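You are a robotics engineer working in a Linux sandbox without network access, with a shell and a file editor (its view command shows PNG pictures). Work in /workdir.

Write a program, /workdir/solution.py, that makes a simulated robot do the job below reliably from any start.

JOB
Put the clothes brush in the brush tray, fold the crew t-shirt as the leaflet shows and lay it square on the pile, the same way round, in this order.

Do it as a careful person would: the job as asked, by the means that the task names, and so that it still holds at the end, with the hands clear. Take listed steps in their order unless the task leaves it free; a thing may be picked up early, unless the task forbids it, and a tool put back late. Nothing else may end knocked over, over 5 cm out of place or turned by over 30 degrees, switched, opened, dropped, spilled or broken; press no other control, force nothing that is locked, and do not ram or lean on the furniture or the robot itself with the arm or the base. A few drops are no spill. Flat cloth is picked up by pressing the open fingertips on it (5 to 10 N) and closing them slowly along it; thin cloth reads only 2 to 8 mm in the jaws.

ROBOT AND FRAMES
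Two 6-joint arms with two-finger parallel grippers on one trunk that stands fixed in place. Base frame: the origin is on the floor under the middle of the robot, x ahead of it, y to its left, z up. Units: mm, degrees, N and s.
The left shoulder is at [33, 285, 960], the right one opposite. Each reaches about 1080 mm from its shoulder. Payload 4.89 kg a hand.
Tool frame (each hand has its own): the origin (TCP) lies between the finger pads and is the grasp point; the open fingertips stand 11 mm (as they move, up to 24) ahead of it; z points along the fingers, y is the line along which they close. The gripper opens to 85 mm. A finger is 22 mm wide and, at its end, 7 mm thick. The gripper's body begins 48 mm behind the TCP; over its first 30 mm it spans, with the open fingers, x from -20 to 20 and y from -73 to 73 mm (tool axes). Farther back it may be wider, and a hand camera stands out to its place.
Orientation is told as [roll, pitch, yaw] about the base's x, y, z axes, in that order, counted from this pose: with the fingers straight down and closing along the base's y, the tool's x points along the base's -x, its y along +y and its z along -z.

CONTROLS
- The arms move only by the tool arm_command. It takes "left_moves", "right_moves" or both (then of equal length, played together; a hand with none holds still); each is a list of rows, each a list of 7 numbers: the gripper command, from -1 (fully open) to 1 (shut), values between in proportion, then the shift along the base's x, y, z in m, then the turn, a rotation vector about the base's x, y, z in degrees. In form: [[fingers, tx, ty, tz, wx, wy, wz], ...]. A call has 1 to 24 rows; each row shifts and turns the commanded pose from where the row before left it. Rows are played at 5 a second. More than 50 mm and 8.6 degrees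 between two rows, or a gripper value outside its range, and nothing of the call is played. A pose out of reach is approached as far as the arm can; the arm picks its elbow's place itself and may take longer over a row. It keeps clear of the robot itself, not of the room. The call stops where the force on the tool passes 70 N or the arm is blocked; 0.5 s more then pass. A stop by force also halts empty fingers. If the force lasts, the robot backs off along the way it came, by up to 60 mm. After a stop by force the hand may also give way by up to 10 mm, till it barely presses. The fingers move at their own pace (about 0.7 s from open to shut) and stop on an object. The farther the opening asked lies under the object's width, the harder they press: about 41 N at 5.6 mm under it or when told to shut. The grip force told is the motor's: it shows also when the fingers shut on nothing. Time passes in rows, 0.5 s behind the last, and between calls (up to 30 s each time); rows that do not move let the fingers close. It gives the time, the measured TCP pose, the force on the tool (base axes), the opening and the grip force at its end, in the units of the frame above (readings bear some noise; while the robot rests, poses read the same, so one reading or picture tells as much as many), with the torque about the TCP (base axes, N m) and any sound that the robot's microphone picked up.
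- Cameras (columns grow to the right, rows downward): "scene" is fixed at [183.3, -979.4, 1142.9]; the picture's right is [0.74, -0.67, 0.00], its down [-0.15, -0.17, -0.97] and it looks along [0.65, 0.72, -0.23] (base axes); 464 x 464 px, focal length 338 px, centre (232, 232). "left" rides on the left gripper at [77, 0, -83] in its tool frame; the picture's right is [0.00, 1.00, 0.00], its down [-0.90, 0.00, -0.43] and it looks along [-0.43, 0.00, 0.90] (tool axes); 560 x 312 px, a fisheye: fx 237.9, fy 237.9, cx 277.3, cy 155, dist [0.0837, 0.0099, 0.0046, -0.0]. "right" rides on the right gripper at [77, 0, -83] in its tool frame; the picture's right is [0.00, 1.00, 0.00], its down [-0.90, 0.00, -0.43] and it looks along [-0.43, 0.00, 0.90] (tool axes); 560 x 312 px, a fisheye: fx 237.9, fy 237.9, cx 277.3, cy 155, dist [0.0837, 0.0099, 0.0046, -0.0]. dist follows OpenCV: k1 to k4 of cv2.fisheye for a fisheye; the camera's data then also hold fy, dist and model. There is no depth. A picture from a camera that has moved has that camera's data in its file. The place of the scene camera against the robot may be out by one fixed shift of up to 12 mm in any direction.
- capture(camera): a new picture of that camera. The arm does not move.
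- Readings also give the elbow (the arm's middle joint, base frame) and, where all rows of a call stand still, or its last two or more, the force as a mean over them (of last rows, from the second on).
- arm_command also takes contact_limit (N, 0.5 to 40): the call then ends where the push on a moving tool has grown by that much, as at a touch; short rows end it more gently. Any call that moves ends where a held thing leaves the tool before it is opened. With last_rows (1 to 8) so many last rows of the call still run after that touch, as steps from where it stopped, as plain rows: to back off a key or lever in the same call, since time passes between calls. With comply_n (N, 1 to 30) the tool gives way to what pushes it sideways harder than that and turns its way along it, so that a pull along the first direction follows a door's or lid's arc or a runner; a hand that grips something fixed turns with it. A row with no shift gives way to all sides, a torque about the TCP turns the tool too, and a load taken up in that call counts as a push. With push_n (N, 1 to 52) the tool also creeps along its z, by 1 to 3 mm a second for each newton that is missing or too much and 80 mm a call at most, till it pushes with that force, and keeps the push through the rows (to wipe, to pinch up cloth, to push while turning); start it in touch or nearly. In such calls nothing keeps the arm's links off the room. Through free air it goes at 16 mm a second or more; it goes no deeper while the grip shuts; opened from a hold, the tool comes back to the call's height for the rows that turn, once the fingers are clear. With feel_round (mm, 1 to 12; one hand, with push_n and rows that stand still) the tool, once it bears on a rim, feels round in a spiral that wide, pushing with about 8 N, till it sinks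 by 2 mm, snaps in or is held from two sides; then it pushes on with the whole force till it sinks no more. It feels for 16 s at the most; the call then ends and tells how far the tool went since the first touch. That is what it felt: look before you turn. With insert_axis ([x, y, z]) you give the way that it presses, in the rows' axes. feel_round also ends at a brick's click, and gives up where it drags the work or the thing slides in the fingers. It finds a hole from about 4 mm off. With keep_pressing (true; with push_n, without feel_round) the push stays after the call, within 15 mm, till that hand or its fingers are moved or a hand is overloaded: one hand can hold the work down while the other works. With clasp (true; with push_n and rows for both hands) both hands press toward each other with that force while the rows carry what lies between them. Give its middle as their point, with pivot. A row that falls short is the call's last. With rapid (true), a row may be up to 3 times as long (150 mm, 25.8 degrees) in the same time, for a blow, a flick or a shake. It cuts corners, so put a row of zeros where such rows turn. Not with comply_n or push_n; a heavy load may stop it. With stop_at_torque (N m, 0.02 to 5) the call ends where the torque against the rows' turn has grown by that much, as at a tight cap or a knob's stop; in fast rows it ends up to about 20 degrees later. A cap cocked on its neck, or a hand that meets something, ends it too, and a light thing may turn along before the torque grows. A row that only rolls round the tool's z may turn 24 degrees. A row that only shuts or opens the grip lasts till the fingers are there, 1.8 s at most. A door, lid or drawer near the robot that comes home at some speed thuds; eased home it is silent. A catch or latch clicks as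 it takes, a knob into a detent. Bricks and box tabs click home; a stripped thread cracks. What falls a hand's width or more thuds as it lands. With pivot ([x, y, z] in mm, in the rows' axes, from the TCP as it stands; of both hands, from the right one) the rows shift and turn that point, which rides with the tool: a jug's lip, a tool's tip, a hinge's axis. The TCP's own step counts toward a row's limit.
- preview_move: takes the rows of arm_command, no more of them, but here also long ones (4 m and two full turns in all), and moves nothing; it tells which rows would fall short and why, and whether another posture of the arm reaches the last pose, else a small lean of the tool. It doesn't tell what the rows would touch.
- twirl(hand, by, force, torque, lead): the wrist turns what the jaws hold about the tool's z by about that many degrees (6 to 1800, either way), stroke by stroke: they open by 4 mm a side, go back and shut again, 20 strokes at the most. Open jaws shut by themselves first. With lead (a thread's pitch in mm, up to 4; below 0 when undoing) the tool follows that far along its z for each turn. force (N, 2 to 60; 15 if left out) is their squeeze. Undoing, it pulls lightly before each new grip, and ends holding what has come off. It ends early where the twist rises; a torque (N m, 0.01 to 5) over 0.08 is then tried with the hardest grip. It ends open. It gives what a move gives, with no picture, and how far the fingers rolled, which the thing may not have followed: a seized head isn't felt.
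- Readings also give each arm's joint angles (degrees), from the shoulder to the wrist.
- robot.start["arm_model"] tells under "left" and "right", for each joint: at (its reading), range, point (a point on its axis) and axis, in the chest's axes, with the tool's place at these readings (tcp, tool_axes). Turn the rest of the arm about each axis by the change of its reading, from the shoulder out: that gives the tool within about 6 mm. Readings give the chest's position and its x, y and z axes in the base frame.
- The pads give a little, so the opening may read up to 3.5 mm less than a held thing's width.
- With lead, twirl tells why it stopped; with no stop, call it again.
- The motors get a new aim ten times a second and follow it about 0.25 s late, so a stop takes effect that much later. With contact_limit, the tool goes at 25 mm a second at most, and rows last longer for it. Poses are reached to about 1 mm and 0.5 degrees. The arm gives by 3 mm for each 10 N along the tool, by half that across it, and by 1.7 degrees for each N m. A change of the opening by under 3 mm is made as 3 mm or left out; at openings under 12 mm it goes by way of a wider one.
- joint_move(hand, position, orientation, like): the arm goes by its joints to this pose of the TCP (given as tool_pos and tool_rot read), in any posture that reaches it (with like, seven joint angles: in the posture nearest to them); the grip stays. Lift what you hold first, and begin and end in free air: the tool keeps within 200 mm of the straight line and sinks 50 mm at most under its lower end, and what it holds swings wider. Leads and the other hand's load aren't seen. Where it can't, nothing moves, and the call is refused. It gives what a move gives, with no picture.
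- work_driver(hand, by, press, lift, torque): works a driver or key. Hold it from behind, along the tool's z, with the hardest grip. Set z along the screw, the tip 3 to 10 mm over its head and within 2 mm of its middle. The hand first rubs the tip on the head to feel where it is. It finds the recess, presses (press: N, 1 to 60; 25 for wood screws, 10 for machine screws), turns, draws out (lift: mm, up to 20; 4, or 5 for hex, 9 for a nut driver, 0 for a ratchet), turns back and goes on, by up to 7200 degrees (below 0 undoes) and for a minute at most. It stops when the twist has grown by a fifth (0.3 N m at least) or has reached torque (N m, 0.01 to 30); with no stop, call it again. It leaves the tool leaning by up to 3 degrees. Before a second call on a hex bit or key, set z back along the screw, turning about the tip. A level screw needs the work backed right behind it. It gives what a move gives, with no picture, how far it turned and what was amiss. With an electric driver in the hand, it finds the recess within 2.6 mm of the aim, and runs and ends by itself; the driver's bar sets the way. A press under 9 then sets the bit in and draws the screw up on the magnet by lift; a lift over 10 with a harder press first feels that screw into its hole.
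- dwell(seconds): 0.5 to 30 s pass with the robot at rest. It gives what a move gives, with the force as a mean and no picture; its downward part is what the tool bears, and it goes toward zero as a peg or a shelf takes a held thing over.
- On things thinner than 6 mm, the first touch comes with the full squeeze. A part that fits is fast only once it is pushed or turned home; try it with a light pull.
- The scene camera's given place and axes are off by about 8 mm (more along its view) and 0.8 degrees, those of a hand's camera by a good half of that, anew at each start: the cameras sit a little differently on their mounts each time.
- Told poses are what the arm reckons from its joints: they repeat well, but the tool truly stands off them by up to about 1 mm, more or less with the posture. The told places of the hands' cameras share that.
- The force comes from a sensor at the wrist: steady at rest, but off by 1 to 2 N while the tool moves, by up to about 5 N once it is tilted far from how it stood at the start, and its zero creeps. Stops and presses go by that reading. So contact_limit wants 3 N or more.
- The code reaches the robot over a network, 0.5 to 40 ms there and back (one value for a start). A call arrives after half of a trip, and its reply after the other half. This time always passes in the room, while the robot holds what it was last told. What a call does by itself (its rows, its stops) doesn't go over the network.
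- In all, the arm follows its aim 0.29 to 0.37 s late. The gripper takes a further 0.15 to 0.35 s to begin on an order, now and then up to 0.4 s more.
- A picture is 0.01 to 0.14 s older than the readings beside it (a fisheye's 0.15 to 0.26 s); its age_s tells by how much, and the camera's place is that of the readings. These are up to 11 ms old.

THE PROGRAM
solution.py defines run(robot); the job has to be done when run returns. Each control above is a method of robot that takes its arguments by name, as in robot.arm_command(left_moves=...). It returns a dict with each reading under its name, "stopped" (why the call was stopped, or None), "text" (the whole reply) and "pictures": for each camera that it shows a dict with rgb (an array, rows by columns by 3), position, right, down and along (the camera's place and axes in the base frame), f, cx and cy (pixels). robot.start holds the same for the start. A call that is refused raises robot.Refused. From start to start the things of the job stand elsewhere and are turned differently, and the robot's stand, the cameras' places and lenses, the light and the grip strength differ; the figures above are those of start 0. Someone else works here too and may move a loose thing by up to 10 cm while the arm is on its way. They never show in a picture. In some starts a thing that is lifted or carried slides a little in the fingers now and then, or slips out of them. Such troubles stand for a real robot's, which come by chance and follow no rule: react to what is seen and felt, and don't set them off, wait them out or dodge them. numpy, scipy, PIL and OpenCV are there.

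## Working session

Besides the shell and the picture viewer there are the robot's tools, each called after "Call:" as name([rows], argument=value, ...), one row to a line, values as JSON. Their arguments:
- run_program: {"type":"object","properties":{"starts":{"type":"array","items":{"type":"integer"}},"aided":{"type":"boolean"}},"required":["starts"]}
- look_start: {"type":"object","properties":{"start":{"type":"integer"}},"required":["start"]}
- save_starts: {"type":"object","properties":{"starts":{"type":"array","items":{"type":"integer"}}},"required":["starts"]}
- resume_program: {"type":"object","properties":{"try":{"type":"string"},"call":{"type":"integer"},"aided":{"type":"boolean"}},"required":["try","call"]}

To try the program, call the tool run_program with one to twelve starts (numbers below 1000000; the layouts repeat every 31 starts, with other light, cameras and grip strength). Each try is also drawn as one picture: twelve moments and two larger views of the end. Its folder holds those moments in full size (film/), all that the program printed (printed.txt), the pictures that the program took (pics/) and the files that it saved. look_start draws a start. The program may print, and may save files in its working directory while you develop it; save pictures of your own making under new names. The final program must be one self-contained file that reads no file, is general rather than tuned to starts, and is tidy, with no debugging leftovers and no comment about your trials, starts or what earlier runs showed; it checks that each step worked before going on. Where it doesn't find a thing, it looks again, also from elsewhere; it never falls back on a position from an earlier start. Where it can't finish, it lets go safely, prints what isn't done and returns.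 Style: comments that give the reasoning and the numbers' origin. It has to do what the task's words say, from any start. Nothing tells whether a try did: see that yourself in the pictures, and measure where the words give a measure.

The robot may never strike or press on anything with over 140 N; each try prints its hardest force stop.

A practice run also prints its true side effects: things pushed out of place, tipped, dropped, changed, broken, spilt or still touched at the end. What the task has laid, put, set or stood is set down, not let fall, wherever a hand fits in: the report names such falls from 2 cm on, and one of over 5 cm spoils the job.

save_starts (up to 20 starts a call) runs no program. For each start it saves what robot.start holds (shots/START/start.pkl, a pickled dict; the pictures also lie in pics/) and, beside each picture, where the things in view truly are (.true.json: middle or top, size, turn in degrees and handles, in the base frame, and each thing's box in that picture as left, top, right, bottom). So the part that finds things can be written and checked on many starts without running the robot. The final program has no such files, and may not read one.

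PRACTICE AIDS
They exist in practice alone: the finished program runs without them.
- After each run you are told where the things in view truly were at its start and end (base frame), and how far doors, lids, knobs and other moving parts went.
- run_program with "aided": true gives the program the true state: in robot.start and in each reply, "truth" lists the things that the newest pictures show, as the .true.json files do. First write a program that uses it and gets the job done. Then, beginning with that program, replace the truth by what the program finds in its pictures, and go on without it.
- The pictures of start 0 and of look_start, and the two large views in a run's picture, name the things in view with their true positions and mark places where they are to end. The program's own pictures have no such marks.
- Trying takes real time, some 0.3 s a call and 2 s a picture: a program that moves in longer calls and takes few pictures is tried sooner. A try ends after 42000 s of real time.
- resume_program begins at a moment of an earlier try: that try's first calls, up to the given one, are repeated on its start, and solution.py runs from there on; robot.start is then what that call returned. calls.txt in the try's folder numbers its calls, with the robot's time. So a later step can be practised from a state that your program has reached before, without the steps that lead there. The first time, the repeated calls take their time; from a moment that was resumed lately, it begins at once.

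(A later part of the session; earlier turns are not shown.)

```bash
cd /workdir; cat core.py arms.py
```

```text
import math
import numpy as np
import cv2
from scipy.optimize import least_squares
from scipy.spatial.transform import Rotation

HANDS = ('left', 'right')
TABLE = 740.0


def vec(*values):
    return np.array(values, float)


def heading(degrees):
    return vec(math.cos(math.radians(degrees)), math.sin(math.radians(degrees)))


def bearing(direction):
    return math.degrees(math.atan2(direction[1], direction[0]))


def at(xy, z):
    xy = np.asarray(xy, float)[..., :2]
    return np.concatenate([xy, np.broadcast_to(z, xy.shape[:-1])[..., None]], -1)


# ---------------------------------------------------------------- pictures

class Picture:
    """A hand camera's picture with a colour score: 0 on the table, 1 on cloth."""

    def __init__(self, data, mount=np.zeros(6)):
        self.data = data
        told = np.transpose([data['right'], data['down'], data['along']])
        self.axes = told @ Rotation.from_rotvec(mount[:3], degrees=True).as_matrix()
        self.eye = data['position'] + told @ mount[3:]
        self.rgb = cv2.GaussianBlur(data['rgb'].astype(np.float32), (0, 0), 0.6)
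        red, green, blue = np.moveaxis(self.rgb, -1, 0)
        warmth = (red - blue) / (red + blue + 6)
        lit = self.rgb.max(-1) > 50
        cold = warmth[lit & (warmth < -0.07)]
        warm = warmth[lit & (warmth > 0.35) & (green < 0.75 * red)]
        table = np.median(cold) if cold.size > 500 else -0.22
        cloth = np.median(warm) if warm.size > 500 else 0.58
        self.score = ((warmth - table) / (cloth - table)).astype(np.float32)

    def pixel(self, points):
        d = self.data
        x, y, z = np.moveaxis((np.asarray(points, float) - self.eye) @ self.axes, -1, 0)
        r = np.maximum(np.hypot(x, y), 1e-9)
        angle = np.arctan2(r, z)
        scale = angle * np.polyval([*d['dist'][::-1], 1], angle ** 2) / r
        return np.stack([d['cx'] + d['f'] * x * scale, d['cy'] + d['fy'] * y * scale], -1)

    def sample(self, image, points):
        """The image's values at a 2-D array of points; NaN outside the picture."""
        uv = self.pixel(points).astype(np.float32)
        return cv2.remap(image, uv[..., 0], uv[..., 1], cv2.INTER_LINEAR,
                         borderMode=cv2.BORDER_CONSTANT, borderValue=[math.nan] * 3)


def edge_offsets(picture, points, normals, z, span):
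    """How far along each normal cloth gives way to bare table (NaN where it doesn't)."""
    steps = np.arange(-span - 9, span + 10, 1.0)
    s = picture.sample(picture.score, at(points[:, None] + steps[:, None] * normals[:, None], z))
    before, inner, outer, after = s[:, :-19], s[:, 9:-10], s[:, 10:-9], s[:, 19:]
    hit = (before > 0.7) & (inner >= 0.5) & (outer < 0.5) & (after < 0.2)
    offsets = steps[9:-10] + (inner - 0.5) / np.maximum(inner - outer, 1e-6)
    offsets = np.where(hit, offsets, np.inf)
    best = offsets[np.arange(len(points)), np.abs(offsets).argmin(1)]
    return np.where(np.isfinite(best), best, np.nan)


def along_outline(corners, counts):
    points, normals = [], []
    for a, b, n in zip(corners, corners[1:], counts):
        d = (b - a) / np.linalg.norm(b - a)
        points.append(a + (np.arange(n)[:, None] + 0.5) / max(n, 1) * (b - a))
        normals.append(np.tile([d[1], -d[0]], (n, 1)))
    return np.concatenate(points), np.concatenate(normals)


def fit_outline(pictures, outline, guess, doubt, z, spans=(60, 45, 30, 20, 14, 14), hidden=None):
    guess, doubt = np.array(guess, float), np.array(doubt, float)
    p = guess.copy()
    counts = np.ceil(np.linalg.norm(np.diff(outline(p), axis=0), axis=1) / 6).astype(int)
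    for span in spans:
        points, normals = along_outline(outline(p), counts)
        slopes = np.stack([((along_outline(outline(p + e), counts)[0] - points) * normals).sum(1) / 0.1
                           for e in np.eye(len(p)) * 0.1], 1)
        offsets = np.stack([edge_offsets(pic, points, normals, z, span) for pic in pictures])
        nearness = np.stack([np.linalg.norm(at(points, z) - pic.eye, axis=1) ** -4 for pic in pictures])
        nearness = nearness / nearness.max(0) * np.isfinite(offsets)
        seen = nearness.sum(0) > 0
        if hidden:
            seen &= ~hidden(points)
        offset = np.nansum(offsets * nearness, 0) / np.maximum(nearness.sum(0), 1e-9)
        step = np.zeros(len(p))
        for _ in range(5):
            miss = offset - slopes @ step
            w = seen / (1 + (miss / (span / 4)) ** 2) / 10 ** 2
            step = np.linalg.solve(slopes.T @ (slopes * w[:, None]) + np.diag(doubt ** -2),
                                   slopes.T @ (w * offset) + (guess - p) / doubt ** 2)
        p += step
    miss = np.where(seen, offset - slopes @ step, np.nan)
    return p, points + normals * np.nan_to_num(offset)[:, None], miss


# ---------------------------------------------------------------- the shirt's shape

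LENGTH, HALF = 677.0, 248.0
TOP_EDGE = [(0, 21), (35, 18), (60, 11), (78, 0), (92, 15), (145, 37), (207, 62), (365, 148)]
CUFF_LOW, ARMPIT = (297, 272), (HALF, 255)


class Frame:
    """Places on the shirt: u across it, v down from the collar's points."""

    def __init__(self, x, y, angle):
        self.origin, self.angle = vec(x, y), angle
        self.up, self.across = heading(angle), heading(angle - 90)

    def __call__(self, u, v):
        return self.origin + np.multiply.outer(u, self.across) - np.multiply.outer(v, self.up)

    def of(self, xy):
        rel = np.asarray(xy)[..., :2] - self.origin
        return vec(rel @ self.across, -rel @ self.up)


def top_edge(u):
    return float(np.interp(abs(u), *zip(*TOP_EDGE)))


def shoulders(u_far, u_near):
    inner = [(u, v) for u, v in TOP_EDGE if u < 100]
    return [(u_far, top_edge(u_far)), *inner[:0:-1], *[(-u, v) for u, v in inner], (u_near, top_edge(u_near))]


def spread_outline(p):
    far_top, far_hem, near_hem, length, du, dv = p[3:]
    corners = [(far_hem, length), *shoulders(far_top, -TOP_EDGE[-2][0]),
               (-TOP_EDGE[-1][0] - du, TOP_EDGE[-1][1] + dv), (-CUFF_LOW[0] - du, CUFF_LOW[1] + dv),
               (-ARMPIT[0], ARMPIT[1]), (near_hem, length), (far_hem, length)]
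    return Frame(*p[:3])(*np.transpose(corners))


def folded_outline(p):
    far_top, far_end, near_top, near_end, far_length, near_length = p[3:]
    corners = [(far_end, far_length), *shoulders(far_top, near_top), (near_end, near_length), (far_end, far_length)]
    return Frame(*p[:3])(*np.transpose(corners))


# ---------------------------------------------------------------- arms

TIP = 23.0
BASE = {'left': vec(60, 420, 960), 'right': vec(60, -420, 960)}
DOWN = np.diag([-1.0, 1.0, -1.0])
CAMERA = vec(77, 0, -83)


class GiveUp(Exception):
    pass


def tool(yaw=0.0, tilt=0.0, toward=0.0):
    """Fingers down, closing along y turned by yaw; then the tips swung by tilt toward a bearing."""
    swing = Rotation.from_rotvec(at(heading(toward - 90), 0.0) * tilt, degrees=True)
    return (swing * Rotation.from_euler('z', yaw, degrees=True)).as_matrix() @ DOWN


def stretch(hand, tip, turn):
    wrist = np.asarray(tip, float) - (TIP + 242) * turn[:, 2] - BASE[hand]
    side = 1 if hand == 'left' else -1
    plane = bearing(wrist) + side * math.degrees(math.asin(134 / max(np.hypot(*wrist[:2]), 135)))
    normal = at(heading(plane + 90), 0.0)
    link = np.cross(turn[:, 2], normal)
    return np.linalg.norm(wrist - normal * (wrist @ normal) - 100 * link / np.linalg.norm(link))


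def reaches(hand, tip, turn):
    return stretch(hand, tip, turn) <= 805


def leaning(hand, tip, yaw, toward=None, least=0):
    """The most upright turn with which the hand reaches tip (failing that, the best one)."""
    if toward is None:
        toward = bearing(tip[:2] - BASE[hand][:2]) + (8 if hand == 'left' else -8)
    turns = [tool(yaw, tilt, toward) for tilt in range(least, 62, 2)]
    return min(turns, key=lambda turn: max(stretch(hand, tip, turn), 798))


class Arms:
    def __init__(self, robot):
        self.robot, self.now = robot, robot.start
        self.aim = {hand: self.pose(hand) for hand in HANDS}
        self.jaw = {hand: (0.0 if self.now[hand + '_gripper_force'] > 2 else self.gap(hand)) for hand in HANDS}
        self.mount = {hand: np.zeros(6) for hand in HANDS}

    def pose(self, hand):
        turn = Rotation.from_euler('xyz', self.now[hand + '_tool_rot'], degrees=True).as_matrix() @ DOWN
        return vec(*self.now[hand + '_tool_pos']) + TIP * turn[:, 2], turn

    def tip(self, hand):
        return self.aim[hand][0].copy()

    def turn(self, hand):
        return self.aim[hand][1]

    def gap(self, hand):
        return self.now[hand + '_finger_gap']

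    def force(self, hand):
        return vec(*self.now[hand + '_ft_force'])

    def picture(self, hand):
        self.shot = self.robot.capture(camera=hand)
        return Picture(self.shot['pictures'][hand], self.mount[hand])

    def move(self, *ways, step=45.0, **options):
        """Each way maps a hand to (tip, turn, gap); None keeps a value. Returns why it stopped, or None."""
        hands = [hand for hand in HANDS if any(hand in way for way in ways)]
        rows = {hand: [] for hand in hands}
        for way in ways:
            count, legs = 1, {}
            for hand in hands:
                tip, turn, gap = (*way.get(hand, ()), None, None, None)[:3]
                old_tip, old_turn = self.aim[hand]
                tip = old_tip if tip is None else np.asarray(tip, float)
                turn = old_turn if turn is None else turn
                shift = tip - old_tip - TIP * (turn[:, 2] - old_turn[:, 2])
                spin = Rotation.from_matrix(turn @ old_turn.T).as_rotvec(degrees=True)
                count = max(count, math.ceil(np.linalg.norm(shift) / way.get('step', step)),
                            math.ceil(np.linalg.norm(spin) / 8.4))
                self.aim[hand] = tip, turn
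                self.jaw[hand] = self.jaw[hand] if gap is None else gap
                legs[hand] = shift / 1000, spin
            for hand, (shift, spin) in legs.items():
                fingers = float(np.clip(1 - self.jaw[hand] / 42.5, -1, 1))
                rows[hand] += [[fingers, *map(float, shift / count), *map(float, spin / count)]] * count
        total = len(rows[hands[0]])
        size = math.ceil(total / math.ceil(total / 14))
        for first in range(0, total, size):
            self.now = self.robot.arm_command(**{hand + '_moves': rows[hand][first:first + size] for hand in hands},
                                              **options)
            if self.now['stopped']:
                break
        for hand in hands:
            if self.now['stopped'] or np.linalg.norm(self.pose(hand)[0] - self.aim[hand][0]) > 9:
                log('   !off', hand, self.now['stopped'], self.aim[hand][0], self.pose(hand)[0], self.now['text'][:300])
                self.aim[hand] = self.pose(hand)
        return self.now['stopped']

    def go(self, step=45.0, contact_limit=None, **way):
        return self.move(way, step=step, **({'contact_limit': contact_limit} if contact_limit else {}))


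def eye_at(eye, yaw, tilt):
    """Hand pose that puts the camera at eye, the open fingers swung by tilt toward the picture's bottom."""
    turn = tool(yaw, tilt, yaw)
    return eye - turn @ CAMERA + TIP * turn[:, 2], turn, 85
```

```bash
cd /workdir; cat find.py dev.py flags.py
```

```text
# ---------------------------------------------------------------- finding things

CELL = 2.0
GRID = np.stack(np.meshgrid(np.arange(500, 1400, CELL), np.arange(-950, 950, CELL), indexing='ij'), -1)
FINGERS = [[(140, 170), (215, 170), (215, 312), (0, 312)], [(345, 170), (420, 170), (560, 312), (345, 312)],
           [(0, 292), (560, 292), (560, 312), (0, 312)]]
PILE_TOP, PILE_WIDTH, PILE_LENGTH = TABLE + 39, 286.0, 372.0
BRUSH_SIZE, BRUSH_HEIGHT = (130.0, 42.0), 33.0
TRAY_SIZE, TRAY_HEIGHT = (180.0, 95.0), 22.0


def unhidden(picture, points):
    free = cv2.fillPoly(np.ones(picture.score.shape, np.float32), [np.int32(FINGERS[0])], 0)
    for corners in FINGERS[1:]:
        cv2.fillPoly(free, [np.int32(corners)], 0)
    return picture.sample(free, points) > 0.99


def mount_error(first, second):
    points = at(GRID, TABLE + 15)
    views, both = [], np.ones(GRID.shape[:2], np.uint8)
    for picture in (first, second):
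        grey = np.nan_to_num(picture.sample(np.log(picture.rgb[..., 0] + 20), points))
        detail = cv2.GaussianBlur(grey, (0, 0), 1) - cv2.GaussianBlur(grey, (0, 0), 6)
        views.append(np.uint8(np.clip(128 + 350 * detail, 0, 255)))
        both &= unhidden(picture, points)
    both &= np.linalg.norm(GRID - first.eye[:2], axis=-1) < 650
    both = cv2.erode(both, np.ones((27, 27))) & cv2.dilate(np.uint8(first.sample(first.score, points) > 0.8), np.ones((9, 9)))
    here = cv2.goodFeaturesToTrack(views[0], 150, 0.05, 6, mask=both, blockSize=9)
    if here is None or len(here) < 15:
        return np.zeros(6)
    there, found, _ = cv2.calcOpticalFlowPyrLK(*views, here, None, winSize=(23, 23), maxLevel=2)
    spots = [at(GRID[0, 0] + CELL * cells[found[:, 0] > 0, 0, ::-1], TABLE + 15) for cells in (here, there)]

    def landing(picture, spot, mount):
        eye = picture.eye + picture.axes @ mount[3:]
        ray = Rotation.from_rotvec(picture.axes @ mount[:3], degrees=True).apply(spot - picture.eye)
        return (eye + ray * (spot[:, 2:] - eye[2]) / ray[:, 2:])[:, :2]

    def misses(mount):
        apart = landing(first, spots[0], mount) - landing(second, spots[1], mount)
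        return np.append(apart.ravel() / np.sqrt(1 + (apart.ravel() / 3) ** 2) / 3, mount / np.repeat([0.3, 3.0], 3))

    return least_squares(misses, np.zeros(6)).x


def plan_view(pictures, z):
    """Colour score and colour on the plane at height z, from the nearest camera that sees each cell."""
    points = at(GRID, z)
    nearest = np.full(GRID.shape[:2], np.inf)
    score, rgb = np.full(GRID.shape[:2], np.nan, np.float32), np.zeros(points.shape, np.float32)
    for picture in pictures:
        distance = np.linalg.norm(GRID - picture.eye[:2], axis=-1)
        better = unhidden(picture, points) & (distance < nearest)
        nearest[better] = distance[better]
        score[better] = picture.sample(picture.score, points)[better]
        rgb[better] = picture.sample(picture.rgb, points)[better]
    return score, rgb


def blobs(mask, smallest, opening=3):
    """Outlines (table coordinates) of the mask's patches, largest first."""
    mask = cv2.morphologyEx(np.uint8(mask), cv2.MORPH_OPEN, np.ones((opening, opening)))
    contours = cv2.findContours(mask, cv2.RETR_EXTERNAL, cv2.CHAIN_APPROX_NONE)[0]
    outlines = [np.float32(GRID[0, 0] + CELL * c[:, 0, ::-1]) for c in contours]
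    return sorted((o for o in outlines if cv2.contourArea(o) > smallest), key=cv2.contourArea, reverse=True)


class Box:
    """The smallest rectangle round an outline; angle is that of its long side."""

    def __init__(self, outline, near_angle=0.0):
        centre, (a, b), angle = cv2.minAreaRect(outline)
        self.centre, self.size = vec(*centre), vec(max(a, b), min(a, b)) + CELL
        self.angle = (angle + (0 if a >= b else 90) - near_angle + 90) % 180 - 90 + near_angle
        self.filled = cv2.contourArea(outline) / max(a * b, 1)

    def like(self, size, tolerance):
        return self.filled > 0.8 and np.all(np.abs(self.size - size) < tolerance)


def is_cloth(score, rgb):
    return (score > 0.65) & (rgb[..., 1] < 0.76 * rgb[..., 0])


def find_table(pictures):
    score, _ = plan_view(pictures, TABLE)
    patches = blobs(score < 0.14, 3e5, 7)
    if not patches:
        return None
    x, y = patches[0].T
    left = np.percentile(y[x < x.min() + 300], 99)
    return np.median(x[(x < x.min() + 25) & (y < left - 40) & (y > y.min() + 40)]) - CELL, left


def find_tray(pictures):
    score, rgb = plan_view(pictures, TABLE + 0.7 * TRAY_HEIGHT)
    table = cv2.convexHull(np.concatenate(blobs(score < 0.14, 2e4, 7) or [np.zeros((3, 2), np.float32)]))
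    pale = (score > 0.16) & ~is_cloth(score, rgb) & (rgb[..., 2] > 0.45 * np.median(rgb[score < 0.14][:, 2]))
    for outline in blobs(pale, 8000, 7):
        box = Box(outline, 90)
        if box.like(vec(*TRAY_SIZE) + 5, 22) and cv2.pointPolygonTest(table, tuple(box.centre), False) > 0:
            return box


def find_brush(picture):
    z = PILE_TOP + BRUSH_HEIGHT
    score, rgb = plan_view([picture], z)
    wood = (score > 0.36) & (rgb[..., 1] > 0.76 * rgb[..., 0]) & (rgb[..., 1] < rgb[..., 0]) & (rgb[..., 0] > 90)
    for outline in blobs(wood, 2000, 5):
        box = Box(outline)
        shrink = BRUSH_SIZE[0] / box.size[0]
        top = picture.eye + (at(box.centre, z) - picture.eye) * shrink
        if box.like(vec(*BRUSH_SIZE) / shrink, 12) and TABLE - 20 < top[2] < TABLE + 140:
            return top, box.angle


def find_pile(pictures):
    score, rgb = plan_view(pictures, PILE_TOP - 8)
    for outline in blobs(is_cloth(score, rgb), 6e4, 5):
        box = Box(outline)
        if box.like((PILE_LENGTH + 10, PILE_WIDTH + 10), 45):
            guess = [*box.centre + heading(box.angle) * PILE_LENGTH / 2, box.angle, *np.repeat([140, -140, 365], 2)]
            fit = fit_outline(pictures, folded_outline, guess, [30, 30, 4, 4, 4, 4, 4, 6, 6], PILE_TOP - 8, (30, 20, 14, 14))
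            return Frame(*fit[0][:3])


def neck_outline(p):
    corners = [(78, 0), *shoulders(80, -207)[4:]]
    corners[-1] = (-207, top_edge(207) + p[3])
    return Frame(*p[:3])(*np.transpose(corners))


def over(pile, xy, margin=0.0):
    u, v = pile.of(xy)
    return (np.abs(u) < PILE_WIDTH / 2 + margin) & (np.abs(v - PILE_LENGTH / 2 + 5) < PILE_LENGTH / 2 + margin)


def find_heap(pictures, pile):
    score, rgb = plan_view(pictures, TABLE + 4)
    heaps = blobs(is_cloth(score, rgb) & ~over(pile, GRID, 45), 4e4)
    return heaps[0] if heaps else None


def find_neck(pictures, pile):
    heap = find_heap(pictures, pile)
    if heap is None:
        return None
    score, _ = plan_view(pictures, TABLE + 4)
    score = np.clip(np.nan_to_num(score, nan=0.5), 0, 1)
    best = (-1, None)
    for angle in range(-60, 61, 4):
        points, normals = along_outline(neck_outline([0, 0, angle, 10]), [4, 4, 4, 4, 4, 4, 3, 6])
        origins = heap - Frame(0, 0, angle)(-78, 0)
        sides = []
        for side in (-5, 5):
            cells = np.float32((origins[:, None] + points + side * normals - GRID[0, 0]) / CELL)
            sides.append(cv2.remap(score, cells[..., 1], cells[..., 0], cv2.INTER_LINEAR).mean(1))
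        match = sides[0] - sides[1]
        if match.max() > best[0]:
            best = match.max(), [*origins[match.argmax()], angle, 10]
    p, _, miss = fit_outline(pictures, neck_outline, best[1], [15, 15, 5, 15], TABLE + 4, (14, 14, 10))
    if np.mean(np.abs(miss) < 3) > 0.85:
        return Frame(*p[:3])


import time, os, re
np.set_printoptions(precision=1, suppress=True, linewidth=200)
T0 = time.time()
def log(*a):
    with open('log.txt', 'a') as f: print(*a, file=f)
def start_no(): return int(re.findall(r'start(\d+)', os.getcwd())[-1])
def truth(r):
    t = r.get('truth', [])
    return t if isinstance(t, list) else t['things']
def rep(arms, m=''):
    l = arms.now
    log(f"{m} t={l['t']} real={time.time()-T0:.0f}", *[f"{h[0]}:{arms.pose(h)[0]} F{l[h+'_ft_force']} gap {l[h+'_finger_gap']}/{l[h+'_gripper_force']}" for h in HANDS], l['stopped'] or '')
def logtruth(arms, only=None):
    for t in truth(arms.shot):
        if only and only not in t['name']: continue
        log('   truth', {k: v for k, v in t.items() if k not in ('box',)})
def scene(arms):
    arms.shot = arms.robot.capture(camera='scene'); logtruth(arms, 'orange crew t-shirt')
STOP_EARLY = True
```

```bash
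cd /workdir; cat job.py
```

```text
# ---------------------------------------------------------------- the job

WIDTH, FOLDED_LENGTH = 282.0, 362.0
REST = {'left': (vec(560, 560, 1080), tool(), 85), 'right': (vec(560, -620, 1080), tool(), 85)}
OTHER = {'left': 'right', 'right': 'left'}
UP = vec(0, 0, 1)


def mirrored(point, a, b):
    d = (b - a) / np.linalg.norm(b - a)
    return 2 * (a + d * ((point - a) @ d)) - point


class Job:
    def __init__(self, robot):
        self.arms = Arms(robot)

    # ---- looking

    def look(self, *ways, **poses):
        self.arms.move(*ways, poses, {hand: () for hand in poses})
        pictures = [self.arms.picture(hand) for hand in poses]
        logtruth(self.arms, 'orange')
        return pictures

    def overview(self, *ways, left=380, right=-300, back=0):
        return self.look(*ways, left=eye_at(vec(600 - back, left, 1290), 0, 7.5), right=eye_at(vec(600 - back, right, 1290), 0, 7.5))

    def search(self, what, finder):
        for place in ({}, dict(left=520, right=-480), dict(left=220, right=-180, back=50)):
            found = finder(self.overview(**place))
            if found is not None:
                return found
        raise GiveUp(what + ' not found')

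    def survey(self):
        turned = self.look(left=eye_at(vec(600, 380, 1290), -90, 7.5), right=eye_at(vec(600, -300, 1290), 90, 7.5))
        for hand, first, second in zip(HANDS, self.overview(), turned):
            self.arms.mount[hand] = mount_error(first, second)
        self.edge, self.left_end = self.search('table', find_table)
        log('mount', *[list(m.round(3)) for m in self.arms.mount.values()], 'table', self.edge, self.left_end)

    def locate_pile(self):
        pile = self.search('pile', lambda pictures: find_pile(pictures[1:]))
        self.pile = find_pile(self.look(right=self.over_pile(pile))) or pile
        log('pile', self.pile(0, 181), self.pile.angle); logtruth(self.arms, 'folded')

    @staticmethod
    def over_pile(pile):
        for back in range(0, 150, 10):
            pose = eye_at(at(pile(0, 180 + back), 1210), -90, -10)
            if reaches('right', *pose[:2]):
                break
        return pose

    # ---- brush and tray

    def stow_brush(self):
        def both(pictures):
            tray = find_tray(pictures)
            brushes = [(np.linalg.norm(found[0] - picture.eye), found)
                       for picture in pictures if (found := find_brush(picture))]
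            if tray and brushes:
                return tray, *min(brushes, key=lambda item: item[0])[1], pictures

        for _ in range(9):
            tray, top, angle, pictures = self.search('brush or tray', both)
            log('brush', top, angle, 'tray', tray.centre, tray.angle); logtruth(self.arms, 'brush')
            ends = top[:2] + np.outer([1, -1], heading(angle)) * BRUSH_SIZE[0] / 2 - tray.centre
            if np.all(np.abs(ends @ np.transpose([heading(tray.angle), heading(tray.angle + 90)])) < (90, 32)):
                return
            hand = 'left' if stretch('left', top - 25 * UP, tool(angle)) < 816 else 'right'
            if not self.take_brush(hand, top, angle):
                continue
            if hand == 'left':
                self.brush_into_tray(tray)
            else:
                self.set_brush_down(hand, self.free_spot(pictures), 0, TABLE)
            self.arms.go(**{hand: (at(self.arms.tip(hand), TABLE + 150),)})
            self.arms.go(**{hand: (None, None, 85)})
        raise GiveUp('the brush is not in the tray')

    def take_brush(self, hand, top, angle):
        arms = self.arms
        arms.go(**{OTHER[hand]: REST[OTHER[hand]]})
        for _ in range(3):
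            hover = top + 108 * UP
            found = find_brush(*self.look(**{hand: (hover, leaning(hand, hover, angle), 85)}))
            if not found:
                return False
            moved = np.linalg.norm(found[0] - top)
            top, angle = found
            if moved < 20:
                break
        arms.go(**{hand: (top + 10 * UP, leaning(hand, top, angle), 70)})
        stop = arms.go(**{hand: (top - 24 * UP,)}, contact_limit=8)
        if not stop:
            arms.go(**{hand: (None, None, 0)})
        rep(arms, 'brush grip')
        if stop or not self.holds_brush(hand):
            arms.move({hand: (None, None, 75)}, {hand: (top + 80 * UP,)})
            return False
        self.above_foot = arms.tip(hand)[2] - (top[2] - BRUSH_HEIGHT)
        arms.go(**{hand: (at(arms.tip(hand), max(top[2] + 10, TABLE + 100)),)}, step=30)
        return self.holds_brush(hand)

    def holds_brush(self, hand):
        return 28 < self.arms.gap(hand) < 50

    def free_spot(self, pictures):
        """The clearest bit of table, for the brush lying along x, that both hands reach."""
        room = CELL * cv2.distanceTransform(np.uint8(plan_view(pictures, TABLE)[0] < 0.2), cv2.DIST_L2, 5)
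        room = cv2.erode(room, np.ones((int(80 / CELL), 1)))[::4, ::4]
        for index in np.argsort(-room, axis=None):
            spot = GRID[::4, ::4].reshape(-1, 2)[index]
            if room.flat[index] < 26:
                break
            if spot[0] < 900 and abs(spot[1]) < 330 and all(stretch(hand, at(spot, TABLE + 10), tool()) < 808 for hand in HANDS):
                return spot
        raise GiveUp('no free place to pass the brush to the left hand')

    def set_brush_down(self, hand, spot, angle, floor):
        arms = self.arms
        down = at(spot, floor + self.above_foot)
        arms.move({hand: (at(spot, arms.tip(hand)[2]), tool(angle))}, {hand: (down + 30 * UP,)})
        if self.holds_brush(hand):
            arms.go(**{hand: (down - 14 * UP,)}, step=3.2, contact_limit=4)
        rep(arms, 'brush down')
        arms.move({hand: (None, None, 56)})

    def brush_into_tray(self, tray):
        arms = self.arms
        beside = at(tray.centre + (40, -200), TABLE + 200)
        tray = find_tray(self.look(left=(beside, tool()))) or tray
        log('tray', tray.centre, tray.angle)
        if self.holds_brush('left'):
            self.set_brush_down('left', tray.centre - 7 * heading(tray.angle), tray.angle - 180, TABLE + 4)

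    def shift_tray(self, goal=None):
        """Drag the tray by its left wall: to goal, or out of the way to the table's left end."""
        arms, home = self.arms, None
        tray = self.search('tray', find_tray)
        for _ in range(4):
            tray = find_tray(self.look(left=eye_at(at(tray.centre, 1040), 0, -10))) or self.search('tray', find_tray)
            log('tray', tray.centre, tray.angle); logtruth(arms, 'tray')
            home = tray.centre if home is None else home
            target = vec(home[0], self.left_end - 80) if goal is None else goal
            if np.linalg.norm(target - tray.centre) < 14:
                return home
            wall = at(tray.centre + heading(tray.angle) * (TRAY_SIZE[0] / 2 - 1), TABLE + 10)
            arms.move({'left': (wall + 60 * UP, tool(tray.angle - 90), 24)}, {'left': (wall + 22 * UP,)})
            if not arms.go(left=(wall,), contact_limit=5):
                arms.go(left=(None, None, 0))
                rep(arms, 'tray grip')
                if 1 < arms.gap('left') < 10:
                    arms.go(left=(wall + at(target - tray.centre, 2.0),))
                    tray.centre = target
            arms.move({'left': (None, None, 24)}, {'left': (arms.tip('left') + 60 * UP,)})
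        raise GiveUp('the tray would not move')

    # ---- handling cloth

    def press(self, spots, floor, gap, layers, force=6.5, free=()):
        """Open fingertips onto the cloth. spots: hand -> (place, turn)."""
        arms = self.arms
        tips = {hand: np.asarray(place) if hand in free else at(place, floor + 11 * math.sqrt(1 - min(1, turn[2, 2] ** 2)) + layers * 0.5 - 0.5)
                for hand, (place, turn) in spots.items()}
        arms.move({hand: (tips[hand] + 75 * UP, spots[hand][1], gap) for hand in spots},
                  {hand: (tips[hand] + 30 * UP,) for hand in spots}, {hand: () for hand in spots})
        zero = {hand: arms.force(hand)[2] for hand in spots}
        arms.move({hand: (tips[hand] + 6 * UP,) for hand in spots}, {hand: (tips[hand],) for hand in spots})
        for _ in range(5):
            short = {hand: force - (arms.force(hand)[2] - zero[hand]) for hand in spots if hand not in free}
            rep(arms, '  press')
            if all(-3.5 < value < 2.2 for value in short.values()):
                break
            arms.go(**{hand: (arms.tip(hand) - np.clip(0.42 * value, -3, 2.7) * UP,) for hand, value in short.items()})

    def pinch(self, spots, floor=TABLE, gap=40, layers=2, inward=False, force=6.5, free=(), lift=14):
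        arms = self.arms
        todo = dict(spots)
        for attempt in range(2):
            self.press(todo, floor, gap, layers, force, free)
            ways = []
            if inward and len(todo) == 2:
                middle = (arms.tip('left') + arms.tip('right')) / 2
                ways.append({hand: (arms.tip(hand) + at(heading(bearing(middle - arms.tip(hand))), 0.0) * (gap / 2 - 2),) for hand in todo})
            tips = {hand: ways[0][hand][0] if ways else arms.tip(hand) for hand in todo}
            ways.append({hand: (None, None, 0) for hand in todo})
            if V['sep'] or attempt:
                arms.move(*ways); ways = []
                rep(arms, '  shut')
            arms.move(*ways, {hand: (tips[hand] + 3 * UP,) for hand in todo}, {hand: () for hand in todo},
                      {hand: (tips[hand] + lift * UP,) for hand in todo})
            rep(arms, '  pinched')
            self.peek(*spots)
            todo = {hand: spots[hand] for hand in todo if arms.gap(hand) < 0.8}
            if not todo:
                return
        raise GiveUp('the cloth would not come up')

    def let_go(self, *hands, gap=34):
        arms = self.arms
        rep(arms, '  before letting go'); self.peek(*hands)
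        arms.move({hand: (None, None, gap) for hand in hands},
                  {hand: (arms.tip(hand) - 45 * arms.turn(hand)[:, 2] + 35 * UP,) for hand in hands})

    def peek(self, *hands):
        for hand in hands:
            self.arms.picture(hand)
        scene(self.arms)

    def measure(self, outline, guess, doubt, z, hidden=None, **place):
        middle = Frame(*guess[:3])
        pictures = self.overview(left=max(middle(0, 60)[1], 120), right=min(middle(0, 600)[1], middle(0, 60)[1] - 440, 0))
        p, _, miss = fit_outline(pictures, outline, guess, doubt, z, hidden=hidden or (lambda xy: over(self.pile, xy, 15)))
        log('  guess', np.array(guess, float)); log('  FIT  ', p, 'seen', np.isfinite(miss).mean().round(2), 'good', np.mean(np.abs(miss) < 6).round(2), 'pics', self.arms.shot.get('text', '')[:0])
        rep(self.arms, '  measured'); scene(self.arms)
        return p

    # ---- folding

    def spread(self):
        arms, edge = self.arms, self.edge
        heap = self.search('shirt', lambda pictures: find_heap(pictures, self.pile))
        middle = (heap.min(0) + heap.max(0)) / 2
        for back, side in ((290, 30), (330, 90), (270, -20)):
            eye = vec(min(heap[:, 0].max() - back, 800), middle[1] + side, 1100)
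            neck = find_neck(self.look(left=eye_at(eye, 0, 7.5)), self.pile)
            if neck:
                break
        else:
            raise GiveUp("the shirt's collar was not found")
        log('neck', neck.origin, neck.angle)
        shoulder, tab = neck(-157, 64), at(neck(137.5, 106), TABLE + 28)
        tab_turn = leaning('right', tab, neck.angle, neck.angle + 19, least=25)
        tab[2] += 11 * (math.sqrt(1 - tab_turn[2, 2] ** 2) - 0.42)
        yaw = neck.angle + 12
        self.pinch({'left': (shoulder, leaning('left', at(shoulder, TABLE), yaw, yaw, least=20)), 'right': (tab, tab_turn)}, free=('right',))

        hem_y = self.pile(-PILE_WIDTH / 2, vec(0, PILE_LENGTH))[:, 1].max() + 65
        span, ahead = 585.0, 62.0
        high = TABLE + 387
        arms.move({'left': (arms.tip('left') + (-60, 40, 155),), 'right': (arms.tip('right') + (-80, -60, 175),)},
                  {'left': (vec(edge, hem_y + span - 40, high), tool(36)), 'right': (vec(edge, hem_y + 20, high + ahead), tool(-15))})
        rep(arms, 'up'); self.peek()
        arms.go(left=(vec(edge - 150, hem_y + span, high), tool(72)), right=(vec(edge - 150, hem_y, high + ahead), tool(-30)), step=30)
        while span < 635:
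            tension = (arms.force('right')[1] - arms.force('left')[1]) / 2
            rep(arms, f'hang span {span} tension {tension:.1f}')
            if tension > 1.9:
                break
            span += 10
            arms.go(left=(vec(edge - 150, hem_y + span, high),))
        self.peek(*HANDS)
        apart = math.hypot(span, ahead)
        arms.move({'left': (vec(edge - 90, hem_y + span, TABLE + 37),), 'right': (vec(edge - 90 + 0.3 * ahead, hem_y, TABLE + 37 + ahead),)},
                  {'left': (vec(edge + 40, hem_y + span, TABLE + 42),), 'right': (vec(edge + 40 + ahead, hem_y, TABLE + 42),)})
        rep(arms, 'edge'); self.peek()
        hem = vec(edge + 450, hem_y, TABLE + 18)
        while not reaches('right', hem, leaning('right', hem, -30)):
            hem[0] -= 5
        lead = V['rot'] - ahead
        ways = []
        for part in (0.55, 1.0):
            right = arms.tip('right') + part * (hem - arms.tip('right'))
            dx = -ahead + (lead + ahead) * (0.3 if part < 1 else 1)
            left = right + (dx, math.sqrt(apart ** 2 - dx ** 2), 3)
            swing = math.degrees(math.asin((dx + ahead) / apart))
            ways.append({'left': (left, leaning('left', left, 72 - swing)), 'right': (right, leaning('right', right, -30 - swing))})
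        arms.move(*ways, step=36)
        rep(arms, 'far'); self.peek()
        angle = bearing(left - right) - 5.8
        frame = Frame(*left[:2], angle)
        frame = Frame(*frame(-145, -62), angle)
        back = -132 * at(frame.across, 0.0)
        end = right + back + 4 * UP
        arms.move({'right': (right + 0.45 * back + 50 * UP,)},
                  {'right': (end, leaning('right', end, -30 - swing, angle - 90, least=-20))}, step=30)
        self.let_go(*HANDS, gap=30)
        return self.measure(spread_outline, [*frame.origin, angle, 140, 140, -HALF, LENGTH, 0, 0],
                            [40, 40, 6, 25, 40, 12, 15, 12, 12], TABLE + 6)

    def fold_near_side(self, p):
        arms, frame = self.arms, Frame(*p[:3])
        far_top, far_hem, near_hem, length, du, dv = p[3:]
        near_top, near_end = np.clip(far_top - WIDTH, -152, -128), np.clip(far_hem - WIDTH, -168, -118)
        line = frame(near_top, 37), frame(near_end, length)
        along = V['g3'] == 'i'
        root, tip = frame(-207, 62), frame(-TOP_EDGE[-1][0] - du, TOP_EDGE[-1][1] + dv)
        out = (tip - root) / np.linalg.norm(tip - root)
        sleeve = tip - 32 * out + 38 * heading(bearing(out) + 90)
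        sleeve = sleeve + out * max(0, self.edge + (20 if along else 34) - sleeve[0]) / out[0]
        corner = frame(near_hem + (19 if along else 29), length - (31 if along else 20))
        corner = corner + frame.across * max(0, self.edge + (16 if along else 30) - corner[0])
        log('  sleeve', frame.of(sleeve), 'corner', frame.of(corner), 'near', near_top, near_end)
        yaws = {'left': frame.angle - (90 if along else 180), 'right': frame.angle - (90 if along else 0)}
        places = {'left': sleeve, 'right': corner}
        self.pinch({hand: (places[hand], tool(yaws[hand], 20 if along else 0, frame.angle - 90)) for hand in HANDS}, inward=along)
        middle, end = {}, {}
        for hand in HANDS:
            start = arms.tip(hand)
            goal = at(mirrored(start[:2], *line) - 30 * frame.across, TABLE + 25)
            end[hand] = (goal, leaning(hand, goal, yaws[hand], frame.angle - 90, least=-20))
            middle[hand] = ((start + goal) / 2 + 0.36 * np.linalg.norm(goal - start) * UP, tool(yaws[hand]))
        arms.move(middle, end, step=38)
        self.let_go(*HANDS)
        return self.measure(folded_outline, [*p[:3], far_top, far_hem, near_top, near_end, length, length],
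                            [20, 20, 3, 8, 8, 25, 25, 8, 8], TABLE + 9)

    def draw_near(self, p):
        arms, frame = self.arms, Frame(*p[:3])
        far_top, far_end, near_top, near_end, far_length, length = p[3:]
        how = V['g4']
        inset, short = {'i': (20, 8), 'ii': (30, 20), 'press': (22, 0)}[how]
        grips = {'left': (near_top + inset, 85), 'right': (near_end + inset, length - 33)}
        skew = math.degrees(math.atan2((far_top + near_top - far_end - near_end) / 2, length))
        hem_y = max(frame(0, length)[1] - 10, self.pile(-PILE_WIDTH / 2, vec(0, PILE_LENGTH))[:, 1].max() + 30)
        goal = Frame(self.edge + 16 - near_top, hem_y + length, 90 + skew)
        yaws = {'left': frame.angle - (180 if how == 'ii' else 90), 'right': frame.angle - (0 if how == 'ii' else 90)}
        spots = {hand: (frame(*grips[hand]), tool(yaws[hand])) for hand in HANDS}
        if how == 'press':
            self.press(spots, TABLE, 30, 4, force=5.5)
        else:
            self.pinch(spots, layers=4, inward=how == 'i', lift=10)
        arms.go(**{hand: (at(goal(*frame.of(arms.tip(hand))) + (short, 0), arms.tip(hand)[2]), tool(yaws[hand] + goal.angle - frame.angle))
                   for hand in HANDS}, step=32)
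        self.let_go(*HANDS)
        return self.measure(folded_outline, [*goal.origin, goal.angle, *p[3:]], [30, 30, 4, 8, 8, 12, 12, 8, 8], TABLE + 9)

    def fold_hem(self, p):
        arms, frame = self.arms, Frame(*p[:3])
        far_top, far_end, near_top, near_end, far_length, near_length = p[3:]
        along = V['g5'] == 'i'
        inset, side = (19, 36) if along else (28, 27)
        grips = {'left': (near_end + side, near_length - inset), 'right': (far_end - side, far_length - inset)}
        yaws = {'left': frame.angle - (0 if along else 90), 'right': frame.angle - (0 if along else 90)}
        self.pinch({hand: (frame(*grips[hand]), leaning(hand, at(frame(*grips[hand]), TABLE), yaws[hand], yaws[hand])) for hand in HANDS},
                   layers=4, inward=along)
        aside = (far_top + near_top - far_end - near_end) / 2
        lands = {hand: at(frame(frame.of(arms.tip(hand))[0] + aside, 2 * FOLDED_LENGTH - grips[hand][1] + 35), TABLE + 32) for hand in HANDS}
        back = -at(frame.up, 0.0)
        drag = next((d for d in range(0, 330, 10) if reaches('right', lands['right'] + d * back, tool(yaws['right'], 38, 32))), 330)
        log('  drag', drag)
        starts = {hand: arms.tip(hand) for hand in HANDS}
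        ways = []
        if drag:
            starts = {hand: at(starts[hand] + (drag - 18) * back, PILE_TOP + 28) for hand in HANDS}
            ways += [{hand: (at(arms.tip(hand), PILE_TOP + 28),) for hand in HANDS},
                     {hand: (starts[hand], leaning(hand, starts[hand], yaws[hand])) for hand in HANDS}]
            arms.move(*ways, step=40); ways = []
            rep(arms, 'dragged'); self.peek()
        lands = {hand: lands[hand] + drag * back for hand in HANDS}
        for part, height in ((0.35, 200), (0.64, 200), (1, 32)):
            tips = {hand: at(starts[hand] + part * (lands[hand] - starts[hand]), TABLE + height) for hand in HANDS}
            ways.append({'left': (tips['left'], tool(yaws['left'], 25 * part, frame.angle - 180) if part > 0.5 else leaning('left', tips['left'], yaws['left'])),
                         'right': (tips['right'], leaning('right', tips['right'], yaws['right']))})
        arms.move(*ways[:2], step=42)
        rep(arms, 'apex'); self.peek()
        arms.move(ways[2], step=36)
        self.let_go(*HANDS)
        far_mid, near_mid = (far_top + far_end) / 2, (near_top + near_end) / 2
        return self.measure(folded_outline, [*frame(0, drag), frame.angle, far_top, far_mid, near_top, near_mid, FOLDED_LENGTH, FOLDED_LENGTH],
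                            [25, 30, 4, 10, 10, 10, 10, 25, 25], TABLE + 13)

    def turn_over(self, p):
        arms, frame, pile = self.arms, Frame(*p[:3]), self.pile
        far_top, far_end, near_top, near_end, far_length, near_length = p[3:]
        how, gap = V['g6']
        length, centre = (far_length + near_length) / 2, (far_top + far_end + near_top + near_end) / 4
        inset, side = (24, gap / 2 + 18) if how == 'i' else (gap / 2 + 12, 30)
        grips = {'left': (far_end - side, far_length - inset), 'right': (near_end + side, near_length - inset)}
        if how == 'one':
            grips = {'right': (centre, length - inset)}
            arms.go(left=REST['left'])
        hands = list(grips)
        yaw = frame.angle - (180 if how == 'i' else 90)
        self.pinch({hand: (frame(*grips[hand]), leaning(hand, at(frame(*grips[hand]), TABLE), yaw, yaw)) for hand in hands},
                   layers=8, gap=gap, inward=how == 'i', force=8)
        held = {hand: frame.of(arms.tip(hand))[0] - centre for hand in hands}
        drop = length - inset + 10
        high = PILE_TOP + drop + 18

        def poses(middle, angle, z, least=0):
            """Hands holding the packet's fold, its collar to be toward angle when it lies face up."""
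            tips = {hand: at(middle + heading(angle + 90) * held[hand], z) for hand in hands}
            return {hand: (tips[hand], leaning(hand, tips[hand], yaw + angle - frame.angle + 180, least=least)) for hand in hands}

        def works(way):
            return all(reaches(hand, *way[hand]) for hand in way)

        options = [(du, dv) for du in range(0, 240, 15) for dv in range(0, 140, 15)]
        options.sort(key=lambda o: o[0] + 1.3 * o[1])
        du, dv = next((o for o in options if works(poses(pile(-o[0], o[1]), pile.angle, high))), options[-1])
        log('  lay offset', du, dv)
        start, origin = pile(-du, dv), frame(centre, length - inset)
        hang = frame(centre, length - inset - 150)
        arms.move(poses(origin + 0.6 * (hang - origin), frame.angle - 180, TABLE + 190), poses(hang, frame.angle - 180, high), step=42)
        rep(arms, 'hanging'); self.peek(*hands)
        arms.move(*[poses(hang + part * (start - hang), frame.angle - 180 + part * (pile.angle - frame.angle + 180), high) for part in (1 / 3, 2 / 3, 1)], step=42)
        rep(arms, 'turned'); self.peek()
        half = poses(pile(-du, dv + drop / 2), pile.angle, (high + PILE_TOP + 25) / 2, least=20)
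        end = poses(pile(-du, dv + drop), pile.angle, TABLE + 30, least=30)
        for tip, _ in end.values():
            tip[2] += 39 * over(pile, tip, 30)
        arms.move(half, end, step=38)
        self.let_go(*hands, gap=40)
        self.shape = [-near_top + centre, -near_end + centre, -far_top + centre, -far_end + centre, near_length, far_length]
        guess = [*pile(-du, dv + 10), pile.angle, *self.shape]
        if how == 'one':
            return guess
        pictures = self.look(left=eye_at(vec(600, max(start[1] + 160, 60), 1290), 0, 7.5), right=self.over_pile(Frame(*pile(0, 40), pile.angle)))
        q, _, miss = fit_outline(pictures, folded_outline, guess, [40, 40, 6, 4, 4, 4, 4, 10, 10], TABLE + 16, hidden=lambda xy: over(pile, xy, 15))
        log('  guess', np.array(guess)); log('  FIT  ', q, np.isfinite(miss).mean()); logtruth(arms, 'folded'); scene(arms)
        return q

    def slide_onto_pile(self, p):
        arms, frame, pile = self.arms, Frame(*p[:3]), self.pile
        how, gap = V['g7']
        length = (p[7] + p[8]) / 2
        middle = frame((p[3] + p[4] + p[5] + p[6]) / 4, length / 2)
        way = pile(0, 181) - middle
        inset = gap / 2 + 12 if how == 'ii' else 24
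        u = (p[3] + p[4]) / 2 - inset
        du, dv = way @ frame.across, -way @ frame.up
        v = np.clip(length / 2 + 8 + dv / max(du, 1) * u, 90, length - 60)
        spot = frame(u, v)
        yaw = frame.angle - (0 if how == 'ii' else 90)
        log('  slide', way, 'grip', u, v)
        arms.go(left=eye_at(vec(560, max(spot[1] + 330, 40), 1200), 0, 7.5))
        spots = {'right': (spot, leaning('right', at(spot, PILE_TOP), yaw, yaw))}
        floor = PILE_TOP if over(pile, spot, 5) else TABLE
        if how == 'press':
            self.press(spots, floor, gap, 8, force=5.5)
        else:
            self.pinch(spots, floor, gap, 8, force=8)
        short = {'ii': gap / 2, 'i': 8, 'press': 0}[how]
        goal = pile(u - (p[3] + p[4] + p[5] + p[6]) / 4 - short, v + 181 - length / 2)
        z = arms.tip('right')[2] if how == 'press' else PILE_TOP + 24
        ways = [] if floor == PILE_TOP else [{'right': (at(spot, z + 10),)}]
        arms.move(*ways, {'right': (at(goal, z), tool(yaw + pile.angle - frame.angle))}, step=25)
        self.peek('left')
        self.let_go('right', gap=gap)

    def inspect(self):
        self.look(left=eye_at(vec(600, max(self.pile(0, 180)[1] + 430, 60), 1200), 0, 7.5), right=self.over_pile(self.pile))
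        logtruth(self.arms, 'folded'); scene(self.arms)
        self.look(right=(at(self.pile(0, 620), 860), tool(self.pile.angle, 45, self.pile.angle), 85))
        self.arms.go(right=REST['right'])


VARIANTS = {
    0: (140, 'ii', 'ii', 'ii', ('ii', 50), ('ii', 50), 0), 7: (70, 'i', 'i', 'i', ('one', 65), None, 0),
    9: (70, 'ii', 'press', 'ii', ('i', 50), ('i', 50), 0), 19: (140, 'i', 'ii', 'i', ('ii', 65), ('ii', 65), 1),
    1: (70, 'i', 'press', 'i', ('i', 50), ('press', 80), 0), 14: (100, 'ii', 'i', 'ii', ('ii', 40), ('i', 65), 1),
    10: (140, 'ii', 'ii', 'ii', ('ii', 50), ('ii', 50), 0), 24: (100, 'i', 'ii', 'i', ('i', 65), ('i', 50), 0),
    6: (140, 'i', 'i', 'ii', ('one', 50), None, 0), 2: (100, 'ii', 'press', 'i', ('ii', 65), ('ii', 65), 0),
    11: (70, 'i', 'i', 'ii', ('i', 50), ('ii', 40), 1), 23: (140, 'ii', 'ii', 'ii', ('ii', 50), ('i', 50), 0)}
V = dict(zip(('rot', 'g3', 'g4', 'g5', 'g6', 'g7', 'sep'), VARIANTS.get(start_no() % 31, VARIANTS[0])))


def run(robot):
    job = Job(robot)
    log(V)
    try:
        job.survey()
        job.stow_brush()
        home = job.shift_tray()
        job.locate_pile()
        if STOP_EARLY:
            job.shift_tray(home)
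            return
        p = job.spread()
        for step in (job.fold_near_side, job.draw_near, job.fold_hem, job.turn_over):
            log('==', step.__name__)
            p = step(p)
        if V['g7']:
            log('== slide')
            job.slide_onto_pile(p)
        job.inspect()
        job.shift_tray(home)
    except (GiveUp, robot.Refused) as trouble:
        print('Not done:', trouble); log('Not done:', trouble)
```

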